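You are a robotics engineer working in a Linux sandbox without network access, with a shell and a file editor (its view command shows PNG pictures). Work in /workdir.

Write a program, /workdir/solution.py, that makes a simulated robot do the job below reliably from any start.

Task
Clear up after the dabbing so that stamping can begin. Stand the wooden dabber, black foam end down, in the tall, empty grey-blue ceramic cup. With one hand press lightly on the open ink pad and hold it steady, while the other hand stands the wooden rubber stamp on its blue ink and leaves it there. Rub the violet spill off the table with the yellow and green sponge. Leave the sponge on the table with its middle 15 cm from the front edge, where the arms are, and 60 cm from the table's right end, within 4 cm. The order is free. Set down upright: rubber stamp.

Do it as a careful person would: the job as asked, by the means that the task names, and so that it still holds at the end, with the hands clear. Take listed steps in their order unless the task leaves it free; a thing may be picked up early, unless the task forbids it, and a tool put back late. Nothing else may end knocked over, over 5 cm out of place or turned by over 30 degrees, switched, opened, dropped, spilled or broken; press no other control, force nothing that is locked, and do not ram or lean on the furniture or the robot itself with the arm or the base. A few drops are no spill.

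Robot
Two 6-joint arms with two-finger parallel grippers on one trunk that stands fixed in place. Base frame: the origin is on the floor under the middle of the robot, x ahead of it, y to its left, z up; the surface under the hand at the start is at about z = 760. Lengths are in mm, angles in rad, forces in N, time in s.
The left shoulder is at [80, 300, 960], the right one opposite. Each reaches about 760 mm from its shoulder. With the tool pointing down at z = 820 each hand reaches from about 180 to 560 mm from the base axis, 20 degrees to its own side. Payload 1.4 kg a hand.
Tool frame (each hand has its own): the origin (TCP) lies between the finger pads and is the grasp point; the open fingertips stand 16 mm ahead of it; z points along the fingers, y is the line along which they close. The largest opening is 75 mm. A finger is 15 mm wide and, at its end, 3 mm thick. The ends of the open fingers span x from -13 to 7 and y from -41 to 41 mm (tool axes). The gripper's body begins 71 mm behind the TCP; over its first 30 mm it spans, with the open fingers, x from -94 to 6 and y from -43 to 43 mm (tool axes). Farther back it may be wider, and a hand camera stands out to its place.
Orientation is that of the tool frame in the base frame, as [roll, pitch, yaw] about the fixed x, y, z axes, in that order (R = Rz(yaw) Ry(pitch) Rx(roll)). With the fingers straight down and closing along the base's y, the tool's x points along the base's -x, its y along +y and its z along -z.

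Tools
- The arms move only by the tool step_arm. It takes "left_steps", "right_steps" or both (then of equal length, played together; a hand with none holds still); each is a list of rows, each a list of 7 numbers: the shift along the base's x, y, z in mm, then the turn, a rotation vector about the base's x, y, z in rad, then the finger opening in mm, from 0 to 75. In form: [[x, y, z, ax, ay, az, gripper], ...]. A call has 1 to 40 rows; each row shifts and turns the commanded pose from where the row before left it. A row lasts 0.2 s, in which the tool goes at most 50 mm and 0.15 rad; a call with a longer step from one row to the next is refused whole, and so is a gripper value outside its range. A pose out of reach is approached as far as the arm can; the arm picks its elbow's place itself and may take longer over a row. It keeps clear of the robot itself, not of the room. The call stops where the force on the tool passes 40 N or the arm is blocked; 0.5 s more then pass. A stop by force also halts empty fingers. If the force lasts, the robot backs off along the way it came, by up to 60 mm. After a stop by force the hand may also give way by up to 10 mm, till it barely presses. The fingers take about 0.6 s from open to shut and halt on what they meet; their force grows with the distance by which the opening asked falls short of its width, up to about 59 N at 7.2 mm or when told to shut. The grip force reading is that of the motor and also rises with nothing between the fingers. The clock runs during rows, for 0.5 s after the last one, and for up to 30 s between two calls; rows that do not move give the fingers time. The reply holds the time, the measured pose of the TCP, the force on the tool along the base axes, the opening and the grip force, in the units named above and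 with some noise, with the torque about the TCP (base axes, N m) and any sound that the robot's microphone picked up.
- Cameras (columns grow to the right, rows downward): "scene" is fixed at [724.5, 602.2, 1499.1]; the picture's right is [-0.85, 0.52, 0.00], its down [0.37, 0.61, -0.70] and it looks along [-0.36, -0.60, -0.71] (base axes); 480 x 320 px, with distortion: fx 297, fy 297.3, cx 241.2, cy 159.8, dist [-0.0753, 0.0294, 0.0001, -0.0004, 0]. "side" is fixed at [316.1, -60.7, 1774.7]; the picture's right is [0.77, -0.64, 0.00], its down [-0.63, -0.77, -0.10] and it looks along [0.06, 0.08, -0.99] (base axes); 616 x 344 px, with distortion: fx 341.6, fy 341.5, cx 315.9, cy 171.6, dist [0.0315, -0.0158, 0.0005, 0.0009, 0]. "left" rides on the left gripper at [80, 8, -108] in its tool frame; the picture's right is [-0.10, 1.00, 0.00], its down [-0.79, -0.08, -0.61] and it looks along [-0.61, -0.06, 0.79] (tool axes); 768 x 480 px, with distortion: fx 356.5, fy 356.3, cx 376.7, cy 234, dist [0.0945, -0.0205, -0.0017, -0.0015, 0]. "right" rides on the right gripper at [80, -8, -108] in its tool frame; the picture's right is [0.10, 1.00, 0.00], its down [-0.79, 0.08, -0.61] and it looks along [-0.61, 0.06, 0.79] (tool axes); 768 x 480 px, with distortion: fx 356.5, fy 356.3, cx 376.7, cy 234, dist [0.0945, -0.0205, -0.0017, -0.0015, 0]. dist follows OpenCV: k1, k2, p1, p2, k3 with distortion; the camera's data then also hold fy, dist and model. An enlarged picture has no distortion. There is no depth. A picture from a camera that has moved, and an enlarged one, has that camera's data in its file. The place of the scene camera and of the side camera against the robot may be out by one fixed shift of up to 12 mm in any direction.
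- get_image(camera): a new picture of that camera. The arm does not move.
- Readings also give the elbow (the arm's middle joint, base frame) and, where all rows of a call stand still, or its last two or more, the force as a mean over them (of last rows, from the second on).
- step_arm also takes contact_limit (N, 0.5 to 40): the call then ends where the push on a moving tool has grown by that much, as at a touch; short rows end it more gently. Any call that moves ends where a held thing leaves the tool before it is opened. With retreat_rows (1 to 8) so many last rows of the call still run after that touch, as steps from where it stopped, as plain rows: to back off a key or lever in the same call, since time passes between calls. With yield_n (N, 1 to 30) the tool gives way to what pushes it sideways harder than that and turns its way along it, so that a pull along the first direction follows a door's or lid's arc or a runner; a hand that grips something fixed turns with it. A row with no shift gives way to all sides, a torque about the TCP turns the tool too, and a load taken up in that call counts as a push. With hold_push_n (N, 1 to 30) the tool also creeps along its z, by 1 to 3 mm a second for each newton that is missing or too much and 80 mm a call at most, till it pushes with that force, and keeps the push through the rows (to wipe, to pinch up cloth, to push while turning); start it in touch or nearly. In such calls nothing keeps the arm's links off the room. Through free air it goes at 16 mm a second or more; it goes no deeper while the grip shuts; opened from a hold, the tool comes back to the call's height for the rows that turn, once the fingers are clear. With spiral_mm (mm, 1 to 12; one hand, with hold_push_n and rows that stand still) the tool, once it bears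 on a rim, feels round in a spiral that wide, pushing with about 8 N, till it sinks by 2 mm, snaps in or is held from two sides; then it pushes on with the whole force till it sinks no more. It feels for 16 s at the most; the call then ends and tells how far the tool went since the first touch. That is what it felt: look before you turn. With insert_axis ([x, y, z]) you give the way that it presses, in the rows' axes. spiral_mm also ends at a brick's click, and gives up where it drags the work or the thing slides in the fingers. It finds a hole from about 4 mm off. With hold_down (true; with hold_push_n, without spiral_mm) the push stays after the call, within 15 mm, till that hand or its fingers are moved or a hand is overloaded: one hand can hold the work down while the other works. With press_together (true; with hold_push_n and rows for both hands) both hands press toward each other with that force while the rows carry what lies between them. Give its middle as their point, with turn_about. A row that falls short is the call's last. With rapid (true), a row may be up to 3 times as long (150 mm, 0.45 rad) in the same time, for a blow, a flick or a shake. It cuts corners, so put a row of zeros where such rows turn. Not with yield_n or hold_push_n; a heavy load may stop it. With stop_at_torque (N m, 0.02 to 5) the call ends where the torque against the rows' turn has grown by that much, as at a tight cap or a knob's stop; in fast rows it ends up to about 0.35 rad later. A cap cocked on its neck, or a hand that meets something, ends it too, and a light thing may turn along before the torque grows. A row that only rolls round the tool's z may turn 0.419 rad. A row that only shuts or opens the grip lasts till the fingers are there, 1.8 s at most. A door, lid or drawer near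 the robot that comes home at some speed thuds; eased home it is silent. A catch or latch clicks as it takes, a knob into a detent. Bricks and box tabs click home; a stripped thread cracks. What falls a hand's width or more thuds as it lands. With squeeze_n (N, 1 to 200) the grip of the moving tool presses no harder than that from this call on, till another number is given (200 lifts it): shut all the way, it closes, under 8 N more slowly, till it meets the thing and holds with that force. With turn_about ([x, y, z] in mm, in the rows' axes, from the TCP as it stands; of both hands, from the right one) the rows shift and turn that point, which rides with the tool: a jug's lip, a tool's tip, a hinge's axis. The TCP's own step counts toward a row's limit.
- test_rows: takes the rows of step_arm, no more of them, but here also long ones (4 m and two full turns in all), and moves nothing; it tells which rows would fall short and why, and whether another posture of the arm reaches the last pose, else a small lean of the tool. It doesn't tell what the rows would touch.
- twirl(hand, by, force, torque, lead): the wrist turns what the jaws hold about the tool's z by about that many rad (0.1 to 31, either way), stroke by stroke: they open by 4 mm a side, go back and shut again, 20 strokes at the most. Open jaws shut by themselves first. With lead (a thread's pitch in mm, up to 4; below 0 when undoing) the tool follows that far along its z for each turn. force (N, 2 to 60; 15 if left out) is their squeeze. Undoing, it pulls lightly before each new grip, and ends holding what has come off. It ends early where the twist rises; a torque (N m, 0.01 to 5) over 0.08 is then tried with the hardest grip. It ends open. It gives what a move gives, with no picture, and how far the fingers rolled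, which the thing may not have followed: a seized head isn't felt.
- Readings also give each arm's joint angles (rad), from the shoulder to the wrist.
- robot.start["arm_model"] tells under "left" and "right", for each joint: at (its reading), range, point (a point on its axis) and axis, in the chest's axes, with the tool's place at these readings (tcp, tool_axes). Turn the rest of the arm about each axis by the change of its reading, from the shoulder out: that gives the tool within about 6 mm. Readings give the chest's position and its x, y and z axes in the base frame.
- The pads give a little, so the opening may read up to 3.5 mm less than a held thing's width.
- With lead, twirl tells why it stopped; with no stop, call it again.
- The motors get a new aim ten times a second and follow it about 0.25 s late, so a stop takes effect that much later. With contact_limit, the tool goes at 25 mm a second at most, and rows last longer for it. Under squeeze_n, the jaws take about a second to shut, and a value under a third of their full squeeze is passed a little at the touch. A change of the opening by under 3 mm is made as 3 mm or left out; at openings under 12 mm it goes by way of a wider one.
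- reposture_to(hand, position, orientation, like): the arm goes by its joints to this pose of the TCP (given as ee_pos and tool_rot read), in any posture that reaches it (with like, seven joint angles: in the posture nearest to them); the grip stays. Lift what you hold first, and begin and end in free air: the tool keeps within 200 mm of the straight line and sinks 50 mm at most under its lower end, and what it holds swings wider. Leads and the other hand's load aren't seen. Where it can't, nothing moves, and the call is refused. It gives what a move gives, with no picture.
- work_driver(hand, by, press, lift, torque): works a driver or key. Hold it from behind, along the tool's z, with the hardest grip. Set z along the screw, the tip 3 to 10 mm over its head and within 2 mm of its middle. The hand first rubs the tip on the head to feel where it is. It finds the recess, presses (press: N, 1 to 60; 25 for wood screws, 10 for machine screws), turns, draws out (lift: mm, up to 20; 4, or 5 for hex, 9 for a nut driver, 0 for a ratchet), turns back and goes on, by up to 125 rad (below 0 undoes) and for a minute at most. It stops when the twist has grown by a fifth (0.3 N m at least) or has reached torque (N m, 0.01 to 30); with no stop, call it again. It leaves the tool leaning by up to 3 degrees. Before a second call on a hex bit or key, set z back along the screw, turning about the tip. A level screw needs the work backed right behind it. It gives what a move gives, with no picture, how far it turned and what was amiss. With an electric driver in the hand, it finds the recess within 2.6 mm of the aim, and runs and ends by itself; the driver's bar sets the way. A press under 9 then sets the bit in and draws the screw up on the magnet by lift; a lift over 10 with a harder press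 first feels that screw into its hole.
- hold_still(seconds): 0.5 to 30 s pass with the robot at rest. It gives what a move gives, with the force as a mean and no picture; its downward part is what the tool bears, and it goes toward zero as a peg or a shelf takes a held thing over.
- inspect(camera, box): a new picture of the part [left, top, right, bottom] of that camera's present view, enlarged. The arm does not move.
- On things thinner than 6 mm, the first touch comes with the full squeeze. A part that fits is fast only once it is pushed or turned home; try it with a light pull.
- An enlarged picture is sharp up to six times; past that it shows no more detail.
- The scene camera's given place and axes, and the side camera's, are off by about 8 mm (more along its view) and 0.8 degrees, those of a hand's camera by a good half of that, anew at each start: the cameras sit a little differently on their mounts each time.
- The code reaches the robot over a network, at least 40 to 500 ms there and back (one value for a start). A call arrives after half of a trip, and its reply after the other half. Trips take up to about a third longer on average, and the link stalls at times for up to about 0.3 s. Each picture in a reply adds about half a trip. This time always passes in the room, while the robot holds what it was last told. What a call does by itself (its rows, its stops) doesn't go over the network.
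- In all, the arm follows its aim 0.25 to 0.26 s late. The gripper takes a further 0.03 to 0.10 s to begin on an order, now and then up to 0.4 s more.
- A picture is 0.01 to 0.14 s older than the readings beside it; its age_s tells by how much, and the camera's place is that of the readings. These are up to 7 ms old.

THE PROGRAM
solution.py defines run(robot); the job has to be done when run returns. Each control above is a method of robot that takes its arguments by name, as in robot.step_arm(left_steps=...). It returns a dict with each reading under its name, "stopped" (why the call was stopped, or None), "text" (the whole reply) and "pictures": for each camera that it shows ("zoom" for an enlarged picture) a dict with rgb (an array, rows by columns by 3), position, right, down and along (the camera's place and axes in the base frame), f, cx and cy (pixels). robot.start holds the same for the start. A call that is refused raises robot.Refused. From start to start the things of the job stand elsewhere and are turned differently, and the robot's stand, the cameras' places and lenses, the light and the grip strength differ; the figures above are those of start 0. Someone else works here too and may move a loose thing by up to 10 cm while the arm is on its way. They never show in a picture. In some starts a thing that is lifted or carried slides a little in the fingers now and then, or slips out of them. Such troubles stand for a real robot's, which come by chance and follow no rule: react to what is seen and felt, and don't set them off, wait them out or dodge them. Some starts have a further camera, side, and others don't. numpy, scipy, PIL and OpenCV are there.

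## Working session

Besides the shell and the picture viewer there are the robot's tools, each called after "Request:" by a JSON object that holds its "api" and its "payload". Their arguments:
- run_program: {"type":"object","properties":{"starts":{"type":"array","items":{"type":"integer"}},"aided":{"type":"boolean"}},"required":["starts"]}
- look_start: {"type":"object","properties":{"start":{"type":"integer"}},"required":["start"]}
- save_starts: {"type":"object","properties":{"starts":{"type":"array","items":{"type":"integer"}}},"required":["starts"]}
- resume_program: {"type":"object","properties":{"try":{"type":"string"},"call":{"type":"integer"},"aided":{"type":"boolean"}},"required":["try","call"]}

Start 0 reads:
time: 0.0
left_ee_pos: [396.6, 299.0, 886.2]
left_tool_rot: [3.136, -0.002, 3.129]
left_ft_force: [-1.2, -0.4, 0.0]
left_ft_torque: [-0.04, 0.01, 0.0]
left_grip_width: 74.9
left_grip_force: 0.0
left_joint angles: [0.005, 0.466, 0.0, 1.627, 1.052, 1.576, -0.005]
left_elbow: [198.0, 299.0, 1196.0]
right_ee_pos: [398.5, -303.5, 884.5]
right_tool_rot: [-3.135, 0.007, 3.141]
right_ft_force: [-0.3, -0.3, -0.4]
right_ft_torque: [-0.02, -0.02, 0.0]
right_grip_width: 74.9
right_grip_force: 0.1
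right_joint angles: [-0.005, 0.466, 0.0, 1.627, 1.04, 1.578, -0.005]
right_elbow: [199.0, -300.8, 1196.1]
chest position: [0.0, 0.0, 960.1]
chest axes: [[1.0, 0.0, 0.0], [0.0, 1.0, 0.0], [0.0, 0.0, 1.0]]
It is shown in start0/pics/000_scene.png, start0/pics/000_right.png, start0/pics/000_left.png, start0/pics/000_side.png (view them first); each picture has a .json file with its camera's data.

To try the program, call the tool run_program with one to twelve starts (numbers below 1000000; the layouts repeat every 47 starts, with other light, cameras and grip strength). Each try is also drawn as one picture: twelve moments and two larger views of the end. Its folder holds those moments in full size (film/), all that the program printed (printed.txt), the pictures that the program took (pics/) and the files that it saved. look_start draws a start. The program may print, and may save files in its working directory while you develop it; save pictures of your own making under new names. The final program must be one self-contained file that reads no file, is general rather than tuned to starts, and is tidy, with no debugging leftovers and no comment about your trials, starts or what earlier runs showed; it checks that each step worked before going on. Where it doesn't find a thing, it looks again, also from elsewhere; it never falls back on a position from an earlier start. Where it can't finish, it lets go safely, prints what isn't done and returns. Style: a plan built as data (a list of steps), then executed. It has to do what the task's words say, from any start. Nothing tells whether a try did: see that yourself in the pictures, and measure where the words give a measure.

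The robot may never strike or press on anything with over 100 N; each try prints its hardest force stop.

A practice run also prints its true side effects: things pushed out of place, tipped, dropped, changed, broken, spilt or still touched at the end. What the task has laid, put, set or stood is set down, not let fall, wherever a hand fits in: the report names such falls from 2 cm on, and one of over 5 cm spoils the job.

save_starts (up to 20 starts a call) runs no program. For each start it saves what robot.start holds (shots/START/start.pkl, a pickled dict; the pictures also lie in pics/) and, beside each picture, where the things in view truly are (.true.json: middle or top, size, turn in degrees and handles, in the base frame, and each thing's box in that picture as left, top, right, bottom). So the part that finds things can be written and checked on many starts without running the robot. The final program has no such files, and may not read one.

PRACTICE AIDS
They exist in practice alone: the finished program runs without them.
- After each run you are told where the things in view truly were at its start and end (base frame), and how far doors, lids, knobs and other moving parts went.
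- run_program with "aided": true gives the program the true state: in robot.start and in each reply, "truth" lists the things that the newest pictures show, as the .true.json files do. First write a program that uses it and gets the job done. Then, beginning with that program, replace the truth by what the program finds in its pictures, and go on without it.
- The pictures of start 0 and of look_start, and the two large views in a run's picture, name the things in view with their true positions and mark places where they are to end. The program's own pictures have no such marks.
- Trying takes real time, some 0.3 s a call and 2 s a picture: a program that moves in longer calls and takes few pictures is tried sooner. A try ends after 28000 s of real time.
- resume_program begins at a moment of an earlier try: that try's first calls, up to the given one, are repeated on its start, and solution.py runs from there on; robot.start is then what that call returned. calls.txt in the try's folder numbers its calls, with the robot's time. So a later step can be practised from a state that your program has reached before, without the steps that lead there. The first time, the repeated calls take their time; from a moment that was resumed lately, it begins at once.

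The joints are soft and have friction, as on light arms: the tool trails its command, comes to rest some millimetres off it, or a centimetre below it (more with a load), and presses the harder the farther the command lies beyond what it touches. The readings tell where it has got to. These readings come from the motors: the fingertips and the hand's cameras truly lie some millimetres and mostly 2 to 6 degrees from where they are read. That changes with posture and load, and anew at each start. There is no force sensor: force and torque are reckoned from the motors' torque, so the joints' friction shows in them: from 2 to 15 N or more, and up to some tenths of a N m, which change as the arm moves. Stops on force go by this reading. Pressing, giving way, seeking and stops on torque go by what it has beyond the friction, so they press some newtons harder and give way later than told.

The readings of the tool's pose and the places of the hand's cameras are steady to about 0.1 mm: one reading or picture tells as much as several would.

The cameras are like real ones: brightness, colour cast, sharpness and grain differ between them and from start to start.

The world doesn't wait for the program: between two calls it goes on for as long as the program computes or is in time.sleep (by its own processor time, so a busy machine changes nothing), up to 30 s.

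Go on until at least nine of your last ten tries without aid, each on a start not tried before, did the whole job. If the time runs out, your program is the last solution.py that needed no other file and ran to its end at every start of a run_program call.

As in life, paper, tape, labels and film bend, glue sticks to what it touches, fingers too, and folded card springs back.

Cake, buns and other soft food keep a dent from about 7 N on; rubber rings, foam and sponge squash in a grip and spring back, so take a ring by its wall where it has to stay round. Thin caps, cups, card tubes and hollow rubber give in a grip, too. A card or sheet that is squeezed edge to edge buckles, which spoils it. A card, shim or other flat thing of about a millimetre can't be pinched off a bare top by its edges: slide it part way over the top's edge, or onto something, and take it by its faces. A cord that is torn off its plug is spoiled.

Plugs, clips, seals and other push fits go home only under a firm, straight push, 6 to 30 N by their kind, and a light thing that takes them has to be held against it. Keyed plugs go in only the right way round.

```bash
cd /workdir; ls -laR . | head -50; for f in start0/pics/*.json; do echo $f; cat $f; echo; done; nproc; free -g; python3 -c "import cv2, numpy, scipy; print(cv2.__version__, numpy.__version__, scipy.__version__)"; pip list 2>/dev/null | head -50
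```

```text
.:
total 16
drwxr-xr-x  4 agent agent 4096 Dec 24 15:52 .
drwxr-xr-x 22 root  root  4096 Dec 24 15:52 ..
drwxr-xr-x  2 agent agent 4096 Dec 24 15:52 pics
drwxr-xr-x  3 agent agent 4096 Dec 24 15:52 start0

./pics:
total 8
drwxr-xr-x 2 agent agent 4096 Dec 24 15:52 .
drwxr-xr-x 4 agent agent 4096 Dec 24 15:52 ..

./start0:
total 12
drwxr-xr-x 3 agent agent 4096 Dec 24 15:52 .
drwxr-xr-x 4 agent agent 4096 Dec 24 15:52 ..
drwxr-xr-x 2 agent agent 4096 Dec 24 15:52 pics

./start0/pics:
total 1468
drwxr-xr-x 2 agent agent   4096 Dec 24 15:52 .
drwxr-xr-x 3 agent agent   4096 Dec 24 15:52 ..
-rw-r--r-- 1 agent agent    275 Jan  1  1970 000_left.json
-rw-r--r-- 1 agent agent 475838 Jan  1  1970 000_left.png
-rw-r--r-- 1 agent agent    277 Jan  1  1970 000_right.json
-rw-r--r-- 1 agent agent 388819 Jan  1  1970 000_right.png
-rw-r--r-- 1 agent agent    274 Jan  1  1970 000_scene.json
-rw-r--r-- 1 agent agent 255383 Jan  1  1970 000_scene.png
-rw-r--r-- 1 agent agent    269 Jan  1  1970 000_side.json
-rw-r--r-- 1 agent agent 348383 Jan  1  1970 000_side.png
start0/pics/000_left.json
{"position": [316.5, 308.1, 994.2], "right": [0.1092, 0.994, 0.0044], "down": [0.7877, -0.0892, 0.6096], "along": [0.6063, -0.0631, -0.7927], "f": 356.5, "cx": 376.7, "cy": 234.0, "fy": 356.3, "dist": [0.0945, -0.0205, -0.0017, -0.0015, 0], "model": "radial", "age_s": 0.019}
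start0/pics/000_right.json
{"position": [317.3, -310.3, 992.2], "right": [-0.0967, 0.9953, -0.0081], "down": [0.7835, 0.0812, 0.6161], "along": [0.6138, 0.0532, -0.7877], "f": 356.5, "cx": 376.7, "cy": 234.0, "fy": 356.3, "dist": [0.0945, -0.0205, -0.0017, -0.0015, 0], "model": "radial", "age_s": 0.036}
start0/pics/000_scene.json
{"position": [724.5, 602.2, 1499.1], "right": [-0.8538, 0.5207, 0.0], "down": [0.3716, 0.6094, -0.7004], "along": [-0.3647, -0.598, -0.7138], "f": 297.0, "cx": 241.2, "cy": 159.8, "fy": 297.3, "dist": [-0.0753, 0.0294, 0.0001, -0.0004, 0], "model": "radial", "age_s": 0.051}
start0/pics/000_side.json
{"position": [316.1, -60.7, 1774.7], "right": [0.7702, -0.6378, 0.0], "down": [-0.6346, -0.7663, -0.1], "along": [0.0638, 0.077, -0.995], "f": 341.6, "cx": 315.9, "cy": 171.6, "fy": 341.5, "dist": [0.0315, -0.0158, 0.0005, 0.0009, 0], "model": "radial", "age_s": 0.028}
2
               total        used        free      shared  buff/cache   available
Mem:               3           0           3           0           0           3
Swap:              0           0           0
4.12.0 2.3.5 1.16.1
```

View /workdir/start0/pics/000_scene.png

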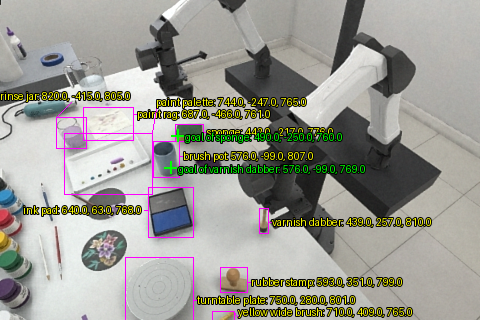

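View /workdir/start0/pics/000_right.png

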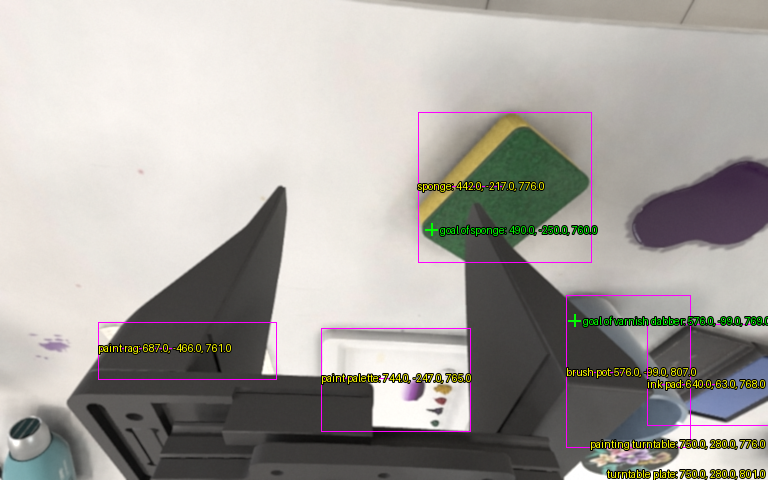

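View /workdir/start0/pics/000_left.png

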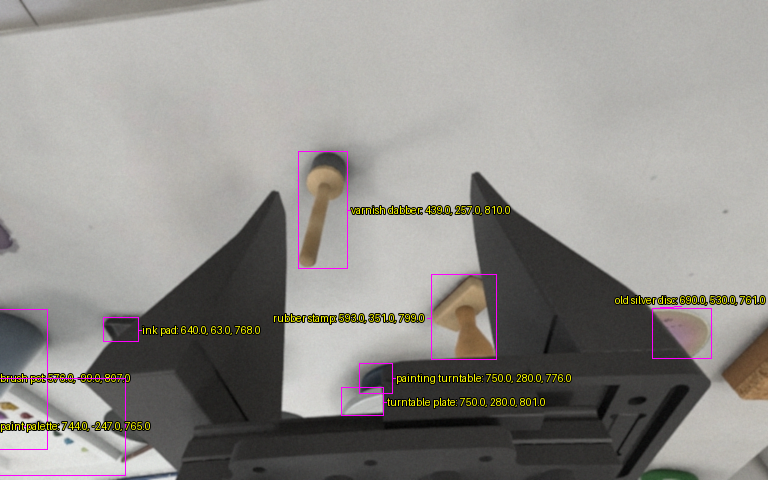

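View /workdir/start0/pics/000_side.png

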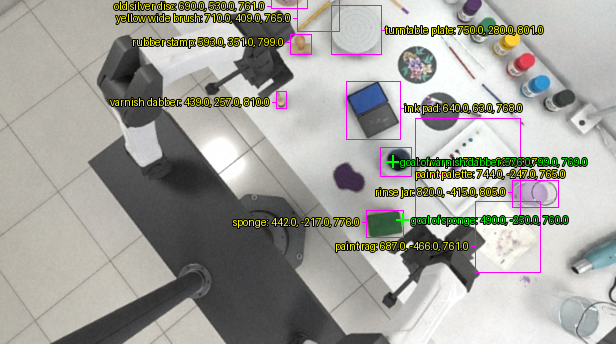

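Request:
{"api": "save_starts", "payload": {"starts": [0,1,2,3,4,5,6,7,8,9,10,11,12,13,14,15,16,17,18,19]}}

```text
shots/0: start.pkl, pics/000_scene.true.json, pics/000_right.true.json, pics/000_left.true.json, pics/000_side.true.json
shots/1: start.pkl, pics/000_scene.true.json, pics/000_right.true.json, pics/000_left.true.json, pics/000_side.true.json
shots/2: start.pkl, pics/000_scene.true.json, pics/000_right.true.json, pics/000_left.true.json, pics/000_side.true.json
shots/3: start.pkl, pics/000_scene.true.json, pics/000_right.true.json, pics/000_left.true.json, pics/000_side.true.json
shots/4: start.pkl, pics/000_scene.true.json, pics/000_right.true.json, pics/000_left.true.json, pics/000_side.true.json
shots/5: start.pkl, pics/000_scene.true.json, pics/000_right.true.json, pics/000_left.true.json, pics/000_side.true.json
shots/6: start.pkl, pics/000_scene.true.json, pics/000_right.true.json, pics/000_left.true.json, pics/000_side.true.json
shots/7: start.pkl, pics/000_scene.true.json, pics/000_right.true.json, pics/000_left.true.json, pics/000_side.true.json
shots/8: start.pkl, pics/000_scene.true.json, pics/000_right.true.json, pics/000_left.true.json, pics/000_side.true.json
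shots/9: start.pkl, pics/000_scene.true.json, pics/000_right.true.json, pics/000_left.true.json, pics/000_side.true.json
shots/10: start.pkl, pics/000_scene.true.json, pics/000_right.true.json, pics/000_left.true.json, pics/000_side.true.json
shots/11: start.pkl, pics/000_scene.true.json, pics/000_right.true.json, pics/000_left.true.json, pics/000_side.true.json
shots/12: start.pkl, pics/000_scene.true.json, pics/000_right.true.json, pics/000_left.true.json, pics/000_side.true.json
shots/13: start.pkl, pics/000_scene.true.json, pics/000_right.true.json, pics/000_left.true.json, pics/000_side.true.json
shots/14: start.pkl, pics/000_scene.true.json, pics/000_right.true.json, pics/000_left.true.json, pics/000_side.true.json
shots/15: start.pkl, pics/000_scene.true.json, pics/000_right.true.json, pics/000_left.true.json, pics/000_side.true.json
shots/16: start.pkl, pics/000_scene.true.json, pics/000_right.true.json, pics/000_left.true.json, pics/000_side.true.json
shots/17: start.pkl, pics/000_scene.true.json, pics/000_right.true.json, pics/000_left.true.json, pics/000_side.true.json
shots/18: start.pkl, pics/000_scene.true.json, pics/000_right.true.json, pics/000_left.true.json, pics/000_side.true.json
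shots/19: start.pkl, pics/000_scene.true.json, pics/000_right.true.json, pics/000_left.true.json, pics/000_side.true.json
```

```bash
cd /workdir; ls -R shots/0; cat shots/0/pics/000_scene.true.json; echo; cat shots/0/pics/000_side.true.json | head -c 3000; python3 -c "
import pickle
s=pickle.load(open('shots/0/start.pkl','rb'))
for k,v in s.items():
    if k=='pictures':
        for c,p in v.items(): print(c,{a:(b.shape if a=='rgb' else b) for a,b in p.items()})
    else: print(k,':',v)
"
```

```text
shots/0:
pics
start.pkl

shots/0/pics:
000_left.json
000_left.png
000_left.true.json
000_right.json
000_right.png
000_right.true.json
000_scene.json
000_scene.png
000_scene.true.json
000_side.json
000_side.png
000_side.true.json
{"time_s": 0.0, "things": [{"name": "varnish dabber", "centre": [439.0, 257.0, 810.0], "size": [25.0, 25.0, 100.0], "yaw": -12.0, "tilt": 0, "foot_top_z": [760.0, 860.0], "box": [259, 208, 268, 233]}, {"name": "brush pot", "centre": [576.0, -99.0, 807.0], "size": [70.0, 70.0, 95.0], "yaw": 2.0, "tilt": 0, "foot_top_z": [760.0, 855.0], "box": [153, 141, 179, 177]}, {"name": "rubber stamp", "centre": [593.0, 351.0, 799.0], "size": [62.0, 32.0, 78.0], "yaw": 142.0, "tilt": 0, "foot_top_z": [760.0, 838.0], "handles": [[593.0, 351.0, 821.0]], "box": [220, 267, 247, 292]}, {"name": "ink pad", "centre": [640.0, 63.0, 768.0], "size": [110.0, 144.0, 16.0], "yaw": 167.0, "tilt": 0, "foot_top_z": [760.0, 776.0], "box": [148, 187, 193, 237]}, {"name": "ink pad", "top": [648.0, 98.0, 774.0], "size": [96.0, 58.0], "yaw": 167.0}, {"name": "sponge", "centre": [442.0, -217.0, 776.0], "corners": [[496.0, -214.0, 763.0], [419.0, -168.0, 763.0], [388.0, -220.0, 777.0], [465.0, -266.0, 789.0]], "top_z": 792.0, "box": [175, 124, 203, 141]}, {"name": "craft table", "top":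 [738.0, -50.0, 760.0], "size": [1560.0, 760.0], "yaw": -90.0}, {"name": "paint rag", "centre": [687.0, -466.0, 761.0], "corners": [[767.0, -531.0, 767.0], [754.0, -386.0, 762.0], [606.0, -399.0, 761.0], [625.0, -546.0, 763.0]], "top_z": 767.0, "own_corners": [[606.0, -399.0, 761.0], [625.0, -546.0, 763.0], [767.0, -531.0, 767.0], [754.0, -386.0, 762.0]], "lies_open": 1.0, "box": [83, 107, 133, 140]}, {"name": "yellow wide brush", "centre": [710.0, 409.0, 765.0], "size": [167.0, 21.0, 11.0], "yaw": 3.0, "tilt": 0, "foot_top_z": [759.0, 771.0], "box": [212, 311, 234, 325]}, {"name": "turntable plate", "centre": [750.0, 280.0, 801.0], "handles": [[676.0, 280.0, 802.0]], "moves": "turns", "axis": [0.0, 0.0, 1.0], "pivot": [750.0, 280.0, 799.0], "now": -0.0, "shut_open": [0.0, 360.0], "box": [125, 257, 193, 324]}, {"name": "paint palette", "centre": [744.0, -247.0, 765.0], "size": [182.0, 260.0, 11.0], "yaw": -89.0, "tilt": 0, "foot_top_z": [760.0, 771.0], "box": [64, 133, 152, 194]}, {"name": "painting turntable", "centre": [750.0, 280.0, 776.0], "size": [110.0, 110.0, 32.0], "yaw": -90.0, "tilt": 0, "foot_top_z": [760.0, 792.0]}, {"name": "old silver disc", "centre": [690.0, 530.0, 761.0], "size": [120.0, 120.0, 1.0], "yaw": -78.0, "tilt": 0, "foot_top_z": [760.0, 761.0]}, {"name": "rinse jar", "centre": [820.0, -415.0, 805.0], "size": [74.0, 74.0, 90.0], "yaw": -90.0, "tilt": 0, "foot_top_z": [760.0, 850.0], "box": [56, 117, 86, 148]}]}
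{"time_s": 0.0, "things": [{"name": "varnish dabber", "centre": [439.0, 257.0, 810.0], "size": [25.0, 25.0, 100.0], "yaw": -12.0, "tilt": 0, "foot_top_z": [760.0, 860.0], "box": [276, 91, 286, 108]}, {"name": "brush pot", "centre": [576.0, -99.0, 807.0], "size": [70.0, 70.0, 95.0], "yaw": 2.0, "tilt": 0, "foot_top_z": [760.0, 855.0], "box": [380, 147, 411, 176]}, {"name": "rubber stamp", "centre": [593.0, 351.0, 799.0], "size": [62.0, 32.0, 78.0], "yaw": 142.0, "tilt": 0, "foot_top_z": [760.0, 838.0], "handles": [[593.0, 351.0, 821.0]], "box": [290, 34, 311, 54]}, {"name": "ink pad", "centre": [640.0, 63.0, 768.0], "size": [110.0, 144.0, 16.0], "yaw": 167.0, "tilt": 0, "foot_top_z": [760.0, 776.0], "box": [346, 81, 400, 139]}, {"name": "ink pad", "top": [648.0, 98.0, 774.0], "size": [96.0, 58.0], "yaw": 167.0}, {"name": "sponge", "centre": [442.0, -217.0, 776.0], "corners": [[496.0, -214.0, 763.0], [419.0, -168.0, 763.0], [388.0, -220.0, 777.0], [465.0, -266.0, 789.0]], "top_z": 792.0, "box": [366, 210, 403, 237]}, {"name": "craft table", "top": [738.0, -50.0, 760.0], "size": [1560.0, 760.0], "yaw": -90.0}, {"name": "paint rag", "centre": [687.0, -466.0, 761.0], "corners": [[767.0, -531.0, 767.0], [754.0, -386.0, 762.0], [606.0, -399.0, 761.0], [625.0, -546.0, 763.0]], "top_z": 767.0, "own_corners": [[606.0, -399.0, 761.0], [625.0, -546.0, 763.0], [767.0, -531.0, 767.0], [754.0, -386.0, 762.0]], "lies_open": 1.0, "box": [475, 201, 540, 272]}, {"name": "yellow wide brush", "centre": [710.0, 409.0, 765.0], "size": [167.0, 21.0, 11.0], "yaw": 3.0, "tilt": 0, "foot_top_z": [759.0, 771.0], "box": [297, -7, 339, 31]}, {"name": "turntable plate", "centre": [750.0, 280.0, 801.0], "handles": [[676.0, 280.0, 802.0]], "moves": "turns", "axis": [0.0, 0.0, 1.0], "pivot": [750.0, 280.0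, 799.0], "now": -0.0, "shut_open": [0.0, 360.0], "box": [331, 5, 381, 54]}, {"name": "paint palette", "centre": [744.0, -247.0, 765.0], "size": [182.0, 260.0, 11.0], "yaw": -89.0, "tilt": 0, "foot_top_z": [760.0, 771.0], "box": [415, 118, 520, 217]}, {"name": "painting turntable", "centre": [750.0, 280.0, 776.0], "size": [110.0, 110.0, 32.0], "yaw": -90.0, "tilt": 0, "foot_top_z": [760.0, 792.0]}, {"name": "old silver disc", "centre": [690.0, 530.0, 761.0], "size": [120.0, 120.0, 1.0], "yaw": -78.0, "tilt": 0, "foot_top_z": [760.0, 761.0], "box": [271, -7, 307, 8]}, {"name": "rinse jar", "centre": [820.0, -415.0, 805.0], "size": [74.0, 74.0, 90.0], "yaw": -90.0, "tilt": 0, "foot_top_z": [760.0, 850.0], "box": [512, 180, 558, 207]}]}stopped : None
text : time: 0.0
left_ee_pos: [396.6, 299.0, 886.2]
left_tool_rot: [3.136, -0.002, 3.129]
left_ft_force: [-1.2, -0.4, 0.0]
left_ft_torque: [-0.04, 0.01, 0.0]
left_grip_width: 74.9
left_grip_force: 0.0
left_joint angles: [0.005, 0.466, 0.0, 1.627, 1.052, 1.576, -0.005]
left_elbow: [198.0, 299.0, 1196.0]
right_ee_pos: [398.5, -303.5, 884.5]
right_tool_rot: [-3.135, 0.007, 3.141]
right_ft_force: [-0.3, -0.3, -0.4]
right_ft_torque: [-0.02, -0.02, 0.0]
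right_grip_width: 74.9
right_grip_force: 0.1
right_joint angles: [-0.005, 0.466, 0.0, 1.627, 1.04, 1.578, -0.005]
right_elbow: [199.0, -300.8, 1196.1]
chest position: [0.0, 0.0, 960.1]
chest axes: [[1.0, 0.0, 0.0], [0.0, 1.0, 0.0], [0.0, 0.0, 1.0]]
time : 0.0
left_ee_pos : [396.6, 299.0, 886.2]
left_tool_rot : [3.136, -0.002, 3.129]
left_ft_force : [-1.2, -0.4, 0.0]
left_ft_torque : [-0.04, 0.01, 0.0]
left_grip_width : 74.9
left_grip_force : 0.0
left_joint angles : [0.005, 0.466, 0.0, 1.627, 1.052, 1.576, -0.005]
left_elbow : [198.0, 299.0, 1196.0]
right_ee_pos : [398.5, -303.5, 884.5]
right_tool_rot : [-3.135, 0.007, 3.141]
right_ft_force : [-0.3, -0.3, -0.4]
right_ft_torque : [-0.02, -0.02, 0.0]
right_grip_width : 74.9
right_grip_force : 0.1
right_joint angles : [-0.005, 0.466, 0.0, 1.627, 1.04, 1.578, -0.005]
right_elbow : [199.0, -300.8, 1196.1]
chest position : [0.0, 0.0, 960.1]
chest axes : [[1.0, 0.0, 0.0], [0.0, 1.0, 0.0], [0.0, 0.0, 1.0]]
scene {'position': array([ 724.5,  602.2, 1499.1]), 'right': array([-0.8538,  0.5207,  0.    ]), 'down': array([ 0.3716,  0.6094, -0.7004]), 'along': array([-0.3647, -0.598 , -0.7138]), 'f': 297.0, 'cx': 241.2, 'cy': 159.8, 'fy': 297.3, 'dist': array([-0.0753,  0.0294,  0.0001, -0.0004,  0.    ]), 'model': 'radial', 'age_s': 0.051, 'rgb': (320, 480, 3)}
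right {'position': array([ 317.3, -310.3,  992.2]), 'right': array([-0.0967,  0.9953, -0.0081]), 'down': array([0.7835, 0.0812, 0.6161]), 'along': array([ 0.6138,  0.0532, -0.7877]), 'f': 356.5, 'cx': 376.7, 'cy': 234.0, 'fy': 356.3, 'dist': array([ 0.0945, -0.0205, -0.0017, -0.0015,  0.    ]), 'model': 'radial', 'age_s': 0.036, 'rgb': (480, 768, 3)}
left {'position': array([316.5, 308.1, 994.2]), 'right': array([0.1092, 0.994 , 0.0044]), 'down': array([ 0.7877, -0.0892,  0.6096]), 'along': array([ 0.6063, -0.0631, -0.7927]), 'f': 356.5, 'cx': 376.7, 'cy': 234.0, 'fy': 356.3, 'dist': array([ 0.0945, -0.0205, -0.0017, -0.0015,  0.    ]), 'model': 'radial', 'age_s': 0.019, 'rgb': (480, 768, 3)}
side {'position': array([ 316.1,  -60.7, 1774.7]), 'right': array([ 0.7702, -0.6378,  0.    ]), 'down': array([-0.6346, -0.7663, -0.1   ]), 'along': array([ 0.0638,  0.077 , -0.995 ]), 'f': 341.6, 'cx': 315.9, 'cy': 171.6, 'fy': 341.5, 'dist': array([ 0.0315, -0.0158,  0.0005,  0.0009,  0.    ]), 'model': 'radial', 'age_s': 0.028, 'rgb': (344, 616, 3)}
arm_model : {'left': {'at': [0.00576, 0.46513, 0.0, 1.62595, 1.05191, 1.57551, -0.00576], 'range': [[-2.58309, 3.01942], [-1.53589, 2.05949], [0.0, 0.0], [0.03491, 3.05433], [-1.53589, 1.53589], [0.03491, 3.10669], [-2.05949, 2.05949]], 'point': [[60.0, 300.0, -40.9], [80.0, 299.9, 0.0], [80.0, 299.9, 0.0], [198.4, 299.2, 235.9], [440.8, 297.8, 166.2], [480.2, 297.5, 92.1], [440.7, 297.9, 56.9]], 'axis': [[0.0, 0.0, -1.0], [0.0058, 1.0, 0.0], [0.0, 0.0, 0.0], [0.0058, 1.0, 0.0], [0.0058, 1.0, 0.0], [1.0, -0.0058, -0.0016], [0.0015, -0.0048, 1.0]], 'slides': [False, False, False, False, False, False, False], 'tcp': [396.5, 299.1, -74.0], 'tool_axes': [[-0.9999, 0.0116, 0.0016], [0.0117, 0.9999, 0.0048], [-0.0015, 0.0048, -1.0]]}, 'right':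 {'at': [-0.00541, 0.4667, 0.0, 1.62717, 1.04091, 1.57813, -0.00489], 'range': [[-2.58309, 3.01942], [-1.53589, 2.05949], [0.0, 0.0], [0.03491, 3.05433], [-1.53589, 1.53589], [0.03491, 3.10669], [-2.05949, 2.05949]], 'point': [[60.0, -300.0, -40.9], [80.0, -300.1, 0.0], [80.0, -300.1, 0.0], [198.8, -300.7, 235.8], [441.0, -302.0, 165.3], [481.0, -302.3, 91.6], [441.7, -302.3, 56.0]], 'axis': [[0.0, 0.0, 1.0], [0.0054, 1.0, 0.0], [0.0, 0.0, 0.0], [0.0054, 1.0, 0.0], [0.0054, 1.0, 0.0], [-1.0, 0.0054, -0.0068], [0.0067, -0.0074, -1.0]], 'slides': [False, False, False, False, False, False, False], 'tcp': [398.6, -303.3, -75.3], 'tool_axes': [[-1.0, 0.0005, -0.0067], [0.0006, 1.0, -0.0074], [0.0067, -0.0074, -1.0]]}}
```

Request:
{"api": "save_starts", "payload": {"starts": [20,21,22,23,24,25,26,27,28,29,30,31,32,33,34,35,36,37,38,39]}}

```text
shots/20: start.pkl, pics/000_scene.true.json, pics/000_right.true.json, pics/000_left.true.json, pics/000_side.true.json
shots/21: start.pkl, pics/000_scene.true.json, pics/000_right.true.json, pics/000_left.true.json, pics/000_side.true.json
shots/22: start.pkl, pics/000_scene.true.json, pics/000_right.true.json, pics/000_left.true.json, pics/000_side.true.json
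shots/23: start.pkl, pics/000_scene.true.json, pics/000_right.true.json, pics/000_left.true.json, pics/000_side.true.json
shots/24: start.pkl, pics/000_scene.true.json, pics/000_right.true.json, pics/000_left.true.json, pics/000_side.true.json
shots/25: start.pkl, pics/000_scene.true.json, pics/000_right.true.json, pics/000_left.true.json, pics/000_side.true.json
shots/26: start.pkl, pics/000_scene.true.json, pics/000_right.true.json, pics/000_left.true.json, pics/000_side.true.json
shots/27: start.pkl, pics/000_scene.true.json, pics/000_right.true.json, pics/000_left.true.json, pics/000_side.true.json
shots/28: start.pkl, pics/000_scene.true.json, pics/000_right.true.json, pics/000_left.true.json, pics/000_side.true.json
shots/29: start.pkl, pics/000_scene.true.json, pics/000_right.true.json, pics/000_left.true.json, pics/000_side.true.json
shots/30: start.pkl, pics/000_scene.true.json, pics/000_right.true.json, pics/000_left.true.json, pics/000_side.true.json
shots/31: start.pkl, pics/000_scene.true.json, pics/000_right.true.json, pics/000_left.true.json, pics/000_side.true.json
shots/32: start.pkl, pics/000_scene.true.json, pics/000_right.true.json, pics/000_left.true.json, pics/000_side.true.json
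shots/33: start.pkl, pics/000_scene.true.json, pics/000_right.true.json, pics/000_left.true.json, pics/000_side.true.json
shots/34: start.pkl, pics/000_scene.true.json, pics/000_right.true.json, pics/000_left.true.json, pics/000_side.true.json
shots/35: start.pkl, pics/000_scene.true.json, pics/000_right.true.json, pics/000_left.true.json, pics/000_side.true.json
shots/36: start.pkl, pics/000_scene.true.json, pics/000_right.true.json, pics/000_left.true.json, pics/000_side.true.json
shots/37: start.pkl, pics/000_scene.true.json, pics/000_right.true.json, pics/000_left.true.json, pics/000_side.true.json
shots/38: start.pkl, pics/000_scene.true.json, pics/000_right.true.json, pics/000_left.true.json, pics/000_side.true.json
shots/39: start.pkl, pics/000_scene.true.json, pics/000_right.true.json, pics/000_left.true.json, pics/000_side.true.json
```

Request:
{"api": "save_starts", "payload": {"starts": [40,41,42,43,44,45,46]}}

```text
shots/40: start.pkl, pics/000_scene.true.json, pics/000_right.true.json, pics/000_left.true.json, pics/000_side.true.json
shots/41: start.pkl, pics/000_scene.true.json, pics/000_right.true.json, pics/000_left.true.json, pics/000_side.true.json
shots/42: start.pkl, pics/000_scene.true.json, pics/000_right.true.json, pics/000_left.true.json, pics/000_side.true.json
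shots/43: start.pkl, pics/000_scene.true.json, pics/000_right.true.json, pics/000_left.true.json, pics/000_side.true.json
shots/44: start.pkl, pics/000_scene.true.json, pics/000_right.true.json, pics/000_left.true.json, pics/000_side.true.json
shots/45: start.pkl, pics/000_scene.true.json, pics/000_right.true.json, pics/000_left.true.json, pics/000_side.true.json
shots/46: start.pkl, pics/000_scene.true.json, pics/000_right.true.json, pics/000_left.true.json, pics/000_side.true.json
```

```bash
cd /workdir; mkdir -p dev; cat > dev/common.py <<'E'
import pickle, json, glob, os, numpy as np, cv2
def load(i):
    s=pickle.load(open(f'/workdir/shots/{i}/start.pkl','rb'))
    t=json.load(open(f'/workdir/shots/{i}/pics/000_scene.true.json'))['things']
    T={}
    for x in t:
        n=x['name']
        if n in T: n+='2'
        T[n]=x
    return s,T
E
cd dev; python3 -c "
from common import *
names=set()
for i in range(47):
    s,T=load(i)
    names|=set(T)
    def f(n):
        x=T.get(n)
        if x is None: return 'NONE'
        c=x.get('centre',x.get('top'))
        return '%4d %4d %3d y%4d'%(*c,x.get('yaw',0))
    print(i,'S' if 'side' in s['pictures'] else '-','dab',f('varnish dabber'),'|cup',f('brush pot'),'|st',f('rubber stamp'),'|pad',f('ink pad'),'|sp',f('sponge')[:13],'|tab',f('craft table'))
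print(names)
for n in ['varnish dabber','brush pot','rubber stamp','ink pad','ink pad2','craft table']:
    print(n,set(tuple(load(i)[1][n]['size']) for i in range(47) if n in load(i)[1]))
"
```

```text
0 S dab  439  257 810 y -12 |cup  576  -99 807 y   2 |st  593  351 799 y 142 |pad  640   63 768 y 167 |sp  442 -217 776 |tab  738  -50 760 y -90
1 S dab  387   87 810 y -66 |cup  575 -130 807 y   7 |st  408  144 799 y 170 |pad  547   18 768 y-146 |sp  436 -254 776 |tab  688 -100 760 y -90
2 S dab  497   54 810 y-128 |cup  561  -89 807 y  97 |st  470  362 799 y  -8 |pad  624   77 768 y-144 |sp  468 -255 776 |tab  738  -50 760 y -90
3 S dab  424   88 810 y-129 |cup  658 -114 807 y -88 |st  494  189 799 y  84 |pad  652  199 768 y -83 |sp  439 -337 776 |tab  788 -100 760 y -90
4 S dab  448   -5 810 y -51 |cup  605  -88 807 y-129 |st  487  327 799 y 169 |pad  577  186 768 y  92 |sp  512 -209 776 |tab  738 -100 760 y -90
5 S dab  429  142 810 y  17 |cup  566  -17 807 y-171 |st  545  365 799 y -37 |pad  630  130 768 y -31 |sp  513 -170 776 |tab  738    0 760 y -90
6 S dab  383  154 810 y 107 |cup  614  -72 807 y  68 |st  536  298 799 y  74 |pad  607   79 768 y 127 |sp  436 -279 776 |tab  738  -50 760 y -90
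7 S dab  431  207 810 y  42 |cup  606  -90 807 y -69 |st  695  203 799 y-121 |pad  652   41 768 y  87 |sp  502 -310 776 |tab  788  -50 760 y -90
8 S dab  464   39 810 y -24 |cup  549 -148 807 y-171 |st  617  253 799 y   6 |pad  631   30 768 y  86 |sp  518 -324 776 |tab  738 -100 760 y -90
9 S dab  402   83 810 y -38 |cup  589    7 807 y -20 |st  382  266 799 y -44 |pad  572  180 768 y -79 |sp  494 -268 776 |tab  738  -50 760 y -90
10 S dab  513  181 810 y -11 |cup  718  -80 807 y-132 |st  674  262 799 y -14 |pad  686   74 768 y 148 |sp  474 -241 776 |tab  788  -50 760 y -90
11 S dab  531  101 810 y  97 |cup  667  -32 807 y 178 |st  547  350 799 y -39 |pad  649  104 768 y   1 |sp  468 -266 776 |tab  788  -50 760 y -90
12 S dab  487   25 810 y 165 |cup  610   -8 807 y 140 |st  462  368 799 y -63 |pad  703  116 768 y -93 |sp  465 -198 776 |tab  738  -50 760 y -90
13 S dab  378  102 810 y  57 |cup  641  -17 807 y-136 |st  624  291 799 y  84 |pad  594  148 768 y  -4 |sp  397 -197 776 |tab  738  -50 760 y -90
14 S dab  332  147 810 y -88 |cup  512   25 807 y -44 |st  535  397 799 y 112 |pad  541  222 768 y  98 |sp  351 -249 776 |tab  688    0 760 y -90
15 S dab  384  114 810 y  58 |cup  555 -190 807 y   6 |st  501  318 799 y -70 |pad  570   58 768 y -51 |sp  403 -298 776 |tab  738 -100 760 y -90
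16 S dab  353  165 810 y-140 |cup  562  -10 807 y -74 |st  465  244 799 y  31 |pad  650  169 768 y-139 |sp  422 -226 776 |tab  738    0 760 y -90
17 S dab  451  175 810 y-103 |cup  581 -140 807 y  14 |st  431   89 799 y  54 |pad  689   37 768 y -61 |sp  394 -267 776 |tab  738 -100 760 y -90
18 S dab  455  115 810 y  61 |cup  666  -85 807 y  39 |st  634  291 799 y  77 |pad  689   78 768 y 104 |sp  579 -205 776 |tab  788 -100 760 y -90
19 S dab  433   71 810 y   2 |cup  727  -80 807 y 164 |st  537  332 799 y 123 |pad  625   91 768 y -29 |sp  431 -243 776 |tab  788  -50 760 y -90
20 S dab  332   70 810 y  87 |cup  559  -28 807 y  84 |st  366  334 799 y 176 |pad  531  134 768 y-154 |sp  458 -302 776 |tab  688  -50 760 y -90
21 S dab  529   24 810 y-106 |cup  585 -103 807 y  83 |st  584  277 799 y  87 |pad  675  119 768 y  95 |sp  511 -234 776 |tab  738  -50 760 y -90
22 S dab  460   -3 810 y 116 |cup  510 -134 807 y   7 |st  443  300 799 y 125 |pad  591   44 768 y -39 |sp  327 -246 776 |tab  688 -100 760 y -90
23 S dab  443   26 810 y  26 |cup  507  -84 807 y 160 |st  418  167 799 y-119 |pad  634  105 768 y  32 |sp  488 -270 776 |tab  688  -50 760 y -90
24 S dab  440  173 810 y 179 |cup  561  -53 807 y 156 |st  610  324 799 y  52 |pad  677   98 768 y 138 |sp  459 -186 776 |tab  738  -50 760 y -90
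25 S dab  508   78 810 y -71 |cup  685  -49 807 y -65 |st  470  190 799 y  55 |pad  610  225 768 y -99 |sp  556 -210 776 |tab  788  -50 760 y -90
26 S dab  387  148 810 y  89 |cup  656  -23 807 y -49 |st  462  370 799 y  23 |pad  560  182 768 y 173 |sp  460 -257 776 |tab  738  -50 760 y -90
27 S dab  422  251 810 y-128 |cup  626  -92 807 y  -6 |st  579  226 799 y-101 |pad  498  101 768 y  72 |sp  440 -193 776 |tab  688  -50 760 y -90
28 S dab  469  172 810 y -59 |cup  669   63 807 y -93 |st  407  318 799 y 120 |pad  642  187 768 y  80 |sp  519 -115 776 |tab  738    0 760 y -90
29 S dab  435   85 810 y 173 |cup  620   -2 807 y   8 |st  447  164 799 y -52 |pad  602  140 768 y-167 |sp  520 -267 776 |tab  738 -100 760 y -90
30 S dab  353   -3 810 y -45 |cup  585  -49 807 y -62 |st  409  316 799 y-160 |pad  433  131 768 y  64 |sp  467 -218 776 |tab  688 -100 760 y -90
31 S dab  405  234 810 y-151 |cup  596  -70 807 y-104 |st  490  294 799 y-127 |pad  509  104 768 y 119 |sp  486 -176 776 |tab  738  -50 760 y -90
32 S dab  412  108 810 y-154 |cup  650  -59 807 y-160 |st  529  196 799 y  63 |pad  717  121 768 y -20 |sp  431 -225 776 |tab  788  -50 760 y -90
33 S dab  374  134 810 y  71 |cup  596 -149 807 y  76 |st  397  232 799 y  71 |pad  607   12 768 y -60 |sp  541 -314 776 |tab  738 -100 760 y -90
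34 S dab  388  228 810 y -78 |cup  666  -57 807 y -34 |st  561  270 799 y-161 |pad  585   98 768 y  13 |sp  382 -232 776 |tab  738  -50 760 y -90
35 S dab  542  240 810 y 114 |cup  438  -58 807 y-137 |st  677  195 799 y -95 |pad  560   30 768 y 152 |sp  303 -161 776 |tab  557 -204 760 y-135
36 S dab  451   69 810 y-158 |cup  649  -87 807 y-164 |st  399  241 799 y  56 |pad  586  197 768 y-176 |sp  413 -229 776 |tab  738  -50 760 y -90
37 S dab  353   29 810 y-133 |cup  651  -46 807 y -47 |st  613  247 799 y  21 |pad  483  116 768 y-117 |sp  422 -188 776 |tab  738  -50 760 y -90
38 S dab  449  155 810 y 111 |cup  693  -24 807 y 112 |st  605  285 799 y -16 |pad  584  139 768 y  84 |sp  524 -328 776 |tab  788 -100 760 y -90
39 S dab  366  106 810 y -31 |cup  715   -3 807 y  98 |st  431  244 799 y 153 |pad  508  123 768 y   1 |sp  401 -297 776 |tab  738 -100 760 y -90
40 S dab  463  189 810 y -66 |cup  591  -82 807 y -40 |st  490  360 799 y  72 |pad  629   84 768 y   0 |sp  390 -275 776 |tab  688  -50 760 y -90
41 S dab  318   72 810 y 177 |cup  626  -39 807 y-120 |st  515  328 799 y -72 |pad  532  116 768 y -47 |sp  380 -230 776 |tab  688  -50 760 y -90
42 S dab  373  186 810 y  28 |cup  555  -37 807 y  90 |st  513  244 799 y  94 |pad  680  125 768 y 179 |sp  550 -194 776 |tab  738  -50 760 y -90
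43 S dab  405  166 810 y  12 |cup  603  -32 807 y 103 |st  384  237 799 y -69 |pad  615  114 768 y -15 |sp  558 -230 776 |tab  738  -50 760 y -90
44 S dab  462   74 810 y-141 |cup  706  -66 807 y  17 |st  595  263 799 y-103 |pad  684  139 768 y 104 |sp  507 -287 776 |tab  788  -50 760 y -90
45 S dab  506   78 810 y -26 |cup  547  -47 807 y-176 |st  421  245 799 y-156 |pad  624  148 768 y 158 |sp  422 -149 776 |tab  738    0 760 y -90
46 S dab  432  141 810 y  13 |cup  603 -134 807 y-138 |st  600  238 799 y  12 |pad  605   29 768 y  59 |sp  542 -290 776 |tab  738 -100 760 y -90
{'turntable plate', 'paint palette', 'bouquet disc', 'brown flat brush bristles', 'rinse jar', 'blue round brush bristles', 'paint rag', 'craft table', 'ink pad', 'painting turntable', 'ink pad2', 'sponge', 'yellow wide brush bristles', 'blue paint pot lid', 'sanding block', 'blue round brush', 'old silver disc', 'brown flat brush', 'yellow wide brush', 'rubber stamp', 'varnish dabber', 'half-painted disc', 'brush pot'}
varnish dabber {(25.0, 25.0, 100.0)}
brush pot {(70.0, 70.0, 95.0)}
rubber stamp {(62.0, 32.0, 78.0)}
ink pad {(110.0, 144.0, 16.0)}
ink pad2 {(96.0, 58.0)}
craft table {(1560.0, 760.0)}
```

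```bash
cd /workdir/dev; python3 -c "
from common import *
for k in range(4):
    ims=[]
    for i in range(k*12,k*12+12):
        if i<47:
            s,T=load(i); im=s['pictures']['scene']['rgb'][:,:,::-1].copy()
        else: im=np.zeros((320,480,3),np.uint8)
        cv2.putText(im,str(i),(440,20),0,0.6,(0,0,255),2)
        ims.append(im)
    cv2.imwrite(f'scene{k}.png',np.vstack([np.hstack(ims[j*3:j*3+3]) for j in range(4)]))
for i in range(47):
    s,T=load(i); p=s['pictures']['scene']; print(i,p['position'],p['along'],p['f'],p['rgb'].shape, s['left_ee_pos'], s['right_ee_pos'],s['chest position'], s['pictures']['left']['f'])
"
```

```text
0 [ 724.5  602.2 1499.1] [-0.3647 -0.598  -0.7138] 297.0 (320, 480, 3) [396.6, 299.0, 886.2] [398.5, -303.5, 884.5] [0.0, 0.0, 960.1] 356.5
1 [ 917.2  274.2 1504.4] [-0.622  -0.3723 -0.6889] 395.0 (320, 480, 3) [397.8, 301.8, 885.5] [397.7, -299.4, 884.1] [-0.1, -0.0, 959.8] 356.5
2 [ 942.2  843.2 1689.8] [-0.3927 -0.6644 -0.6358] 395.0 (320, 480, 3) [394.2, 298.8, 892.9] [399.3, -300.7, 884.6] [-0.1, -0.0, 960.1] 356.5
3 [ 975.4  -51.7 1621. ] [-0.5763  0.0102 -0.8172] 350.3 (320, 480, 3) [398.3, 302.2, 885.7] [398.3, -299.0, 884.5] [0.0, -0.1, 960.2] 356.5
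4 [ 940.   167.1 1582.7] [-0.5842 -0.1578 -0.7961] 373.5 (320, 480, 3) [395.5, 299.4, 887.1] [397.9, -299.6, 884.2] [-0.1, -0.2, 959.9] 356.5
5 [1014.  -217.8 1484.7] [-0.6601  0.281  -0.6966] 367.2 (320, 480, 3) [396.8, 302.6, 885.4] [398.2, -297.0, 884.3] [-0.0, 0.1, 960.0] 356.5
6 [ 814.   278.  1625.1] [-0.4752 -0.3259 -0.8173] 328.8 (320, 480, 3) [396.7, 300.7, 885.3] [398.5, -301.1, 884.4] [0.0, 0.1, 959.9] 356.5
7 [ 963.9  398.2 1453.1] [-0.6014 -0.4346 -0.6704] 328.6 (320, 480, 3) [397.5, 303.4, 885.3] [396.3, -299.4, 884.5] [-0.2, 0.0, 960.1] 356.5
8 [ 690.6  595.8 1459.5] [-0.2881 -0.6986 -0.6549] 317.2 (320, 480, 3) [394.4, 302.1, 889.0] [397.3, -299.6, 884.6] [-0.1, 0.0, 959.8] 356.5
9 [ 983.9 -725.6 1690.6] [-0.4854  0.5441 -0.6844] 395.0 (320, 480, 3) [397.0, 298.2, 884.4] [394.9, -300.6, 884.6] [0.1, 0.1, 960.1] 356.5
10 [ 745.6 -632.4 1411.5] [-0.3581  0.6877 -0.6315] 369.1 (320, 480, 3) [397.6, 298.5, 884.9] [393.7, -299.6, 884.4] [0.1, -0.1, 960.0] 356.5
11 [ 940.2  168.4 1640.6] [-0.5551 -0.1618 -0.8159] 359.2 (320, 480, 3) [394.1, 298.4, 891.1] [397.3, -299.4, 884.5] [-0.1, 0.2, 959.9] 356.5
12 [ 853.4  527.2 1568.6] [-0.4614 -0.5278 -0.7131] 370.7 (320, 480, 3) [398.2, 298.0, 885.6] [397.2, -302.4, 884.4] [0.2, 0.1, 959.9] 356.5
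13 [ 843.4  360.1 1580.4] [-0.461  -0.3946 -0.7949] 297.7 (320, 480, 3) [397.0, 302.8, 885.5] [397.4, -299.2, 884.5] [-0.2, -0.0, 960.1] 356.5
14 [ 934.7 -444.1 1386.6] [-0.607   0.561  -0.5629] 395.0 (320, 480, 3) [399.3, 301.1, 884.9] [397.2, -297.0, 884.5] [0.1, 0.1, 960.0] 356.5
15 [ 872.5 -471.2 1460.4] [-0.5863  0.4658 -0.6628] 375.9 (320, 480, 3) [398.7, 302.8, 885.5] [396.9, -300.0, 884.4] [-0.2, -0.0, 960.1] 356.5
16 [ 939.6 -119.3 1590. ] [-0.5853  0.1409 -0.7985] 318.2 (320, 480, 3) [396.6, 297.8, 885.5] [397.5, -298.3, 884.1] [-0.1, -0.2, 960.0] 356.5
17 [ 781.5  397.1 1634.1] [-0.4288 -0.4573 -0.7791] 365.6 (320, 480, 3) [396.4, 303.0, 885.0] [397.7, -300.0, 884.3] [0.1, -0.1, 960.0] 356.5
18 [ 929.8 -361.4 1536.4] [-0.5129  0.4109 -0.7538] 351.7 (320, 480, 3) [396.9, 300.6, 885.4] [398.4, -300.6, 884.6] [0.1, -0.1, 960.0] 356.5
19 [1025.4   69.7 1612. ] [-0.6154 -0.0503 -0.7866] 357.5 (320, 480, 3) [398.0, 296.7, 885.2] [397.1, -299.9, 884.5] [0.0, -0.1, 959.9] 356.5
20 [ 878.8  822.9 2252.2] [-0.3152 -0.5061 -0.8028] 395.0 (320, 480, 3) [397.8, 299.4, 885.0] [397.2, -302.7, 884.4] [0.1, -0.1, 960.2] 356.5
21 [ 980.   493.9 1373.6] [-0.5869 -0.5807 -0.5641] 341.3 (320, 480, 3) [397.1, 303.0, 885.8] [398.0, -302.3, 884.9] [0.0, -0.0, 960.1] 356.5
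22 [ 808.2  476.7 1505. ] [-0.4582 -0.5685 -0.6833] 355.9 (320, 480, 3) [398.7, 303.3, 884.9] [399.1, -299.8, 884.8] [0.1, 0.1, 960.0] 356.5
23 [ 934.2 -879.5 1553.9] [-0.4418  0.691  -0.5721] 395.0 (320, 480, 3) [397.8, 297.7, 884.9] [395.2, -299.8, 884.3] [-0.1, -0.1, 960.0] 356.5
24 [ 883.9 -513.8 1430.6] [-0.4457  0.6376 -0.6283] 395.0 (320, 480, 3) [397.9, 299.6, 884.5] [396.8, -300.2, 884.4] [-0.1, -0.0, 959.9] 356.5
25 [ 887.9  439.2 1492.5] [-0.457  -0.5355 -0.7102] 342.1 (320, 480, 3) [398.3, 302.8, 885.5] [398.0, -302.7, 884.8] [0.0, -0.1, 960.0] 356.5
26 [ 923.8 -356.1 1507.5] [-0.5559  0.4317 -0.7103] 367.6 (320, 480, 3) [396.9, 300.5, 885.5] [397.9, -300.1, 884.4] [0.1, 0.0, 959.9] 356.5
27 [ 838.4 -420.7 1489.8] [-0.4963  0.5171 -0.6974] 362.1 (320, 480, 3) [397.0, 299.8, 885.1] [398.0, -301.6, 884.4] [0.1, -0.0, 960.0] 356.5
28 [ 677.4 -539.2 1497. ] [-0.2104  0.6807 -0.7017] 395.0 (320, 480, 3) [397.9, 299.4, 885.2] [398.0, -299.7, 884.2] [0.0, -0.1, 960.0] 356.5
29 [ 937.6 -481.7 1374.7] [-0.6258  0.5015 -0.5974] 353.0 (320, 480, 3) [399.6, 300.9, 884.9] [397.3, -300.4, 884.4] [-0.0, 0.2, 960.0] 356.5
30 [ 887.2 -241.1 1531.8] [-0.5991  0.2667 -0.755 ] 372.2 (320, 480, 3) [397.4, 300.2, 885.8] [398.1, -303.2, 884.7] [-0.1, -0.2, 960.0] 356.5
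31 [ 771.1 -343.4 1557.6] [-0.4724  0.393  -0.7889] 333.3 (320, 480, 3) [398.0, 299.9, 885.2] [397.7, -301.5, 884.4] [0.1, 0.0, 960.0] 356.5
32 [ 909.3  229.5 1624.7] [-0.4889 -0.2838 -0.8249] 304.4 (320, 480, 3) [397.5, 303.4, 884.7] [398.3, -299.9, 884.4] [-0.1, -0.1, 960.0] 356.5
33 [ 972.6 -746.6 1751.1] [-0.4721  0.5235 -0.7093] 395.0 (320, 480, 3) [397.7, 299.7, 885.1] [397.4, -303.3, 884.4] [0.2, 0.0, 960.1] 356.5
34 [ 905.4 -535.4 1365. ] [-0.5987  0.5851 -0.547 ] 395.0 (320, 480, 3) [398.1, 300.5, 884.9] [397.9, -299.4, 884.5] [-0.1, 0.0, 960.0] 356.5
35 [ 943.1  836.5 1610.3] [-0.4479 -0.6732 -0.5884] 395.0 (320, 480, 3) [397.9, 298.7, 885.6] [395.5, -299.9, 884.7] [0.1, 0.0, 959.9] 356.5
36 [ 898.7    9.2 1620.1] [-0.5525 -0.008  -0.8335] 361.8 (320, 480, 3) [398.5, 300.8, 885.5] [396.3, -300.0, 884.3] [-0.1, -0.1, 960.1] 356.5
37 [ 906.3  463.1 1364.9] [-0.5611 -0.5699 -0.6003] 340.6 (320, 480, 3) [397.9, 299.0, 885.8] [398.7, -302.7, 884.6] [0.1, -0.0, 959.9] 356.5
38 [ 918.3  513.2 1414.2] [-0.4752 -0.6222 -0.6221] 342.2 (320, 480, 3) [395.7, 299.6, 886.8] [399.0, -300.1, 884.9] [0.1, 0.0, 959.9] 356.5
39 [ 871.7 -250.3 1651.1] [-0.4994  0.2429 -0.8316] 330.2 (320, 480, 3) [396.6, 301.0, 885.3] [396.4, -299.5, 884.4] [0.1, -0.1, 959.9] 356.5
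40 [ 937.8  509.3 1455.7] [-0.5889 -0.5261 -0.6135] 371.2 (320, 480, 3) [397.8, 297.1, 885.3] [396.4, -299.6, 884.3] [-0.3, 0.1, 960.2] 356.5
41 [ 828.8  350.1 1560.1] [-0.4955 -0.4065 -0.7676] 317.6 (320, 480, 3) [396.9, 299.2, 885.7] [398.2, -302.2, 884.8] [0.0, 0.0, 960.0] 356.5
42 [ 768.7 -883.5 1647.2] [-0.2861  0.7191 -0.6333] 395.0 (320, 480, 3) [399.1, 302.7, 885.2] [397.1, -299.9, 884.5] [-0.1, 0.1, 960.1] 356.5
43 [ 734.8 -407.3 1598.7] [-0.2937  0.4668 -0.8341] 313.9 (320, 480, 3) [397.0, 298.2, 885.5] [396.2, -299.9, 884.2] [-0.0, 0.0, 960.1] 356.5
44 [ 954.  -466.9 1457.9] [-0.4973  0.5317 -0.6855] 364.0 (320, 480, 3) [396.8, 302.8, 884.5] [397.4, -302.7, 884.5] [0.0, -0.0, 960.1] 356.5
45 [ 989.8 -223.8 1481.7] [-0.6575  0.2858 -0.6972] 370.5 (320, 480, 3) [397.6, 298.5, 885.0] [395.7, -297.7, 884.3] [-0.1, -0.2, 960.1] 356.5
46 [ 882.6 -577.5 1398.6] [-0.5245  0.5732 -0.6295] 340.0 (320, 480, 3) [398.4, 299.0, 885.5] [398.3, -300.0, 884.5] [0.0, -0.0, 960.1] 356.5
```

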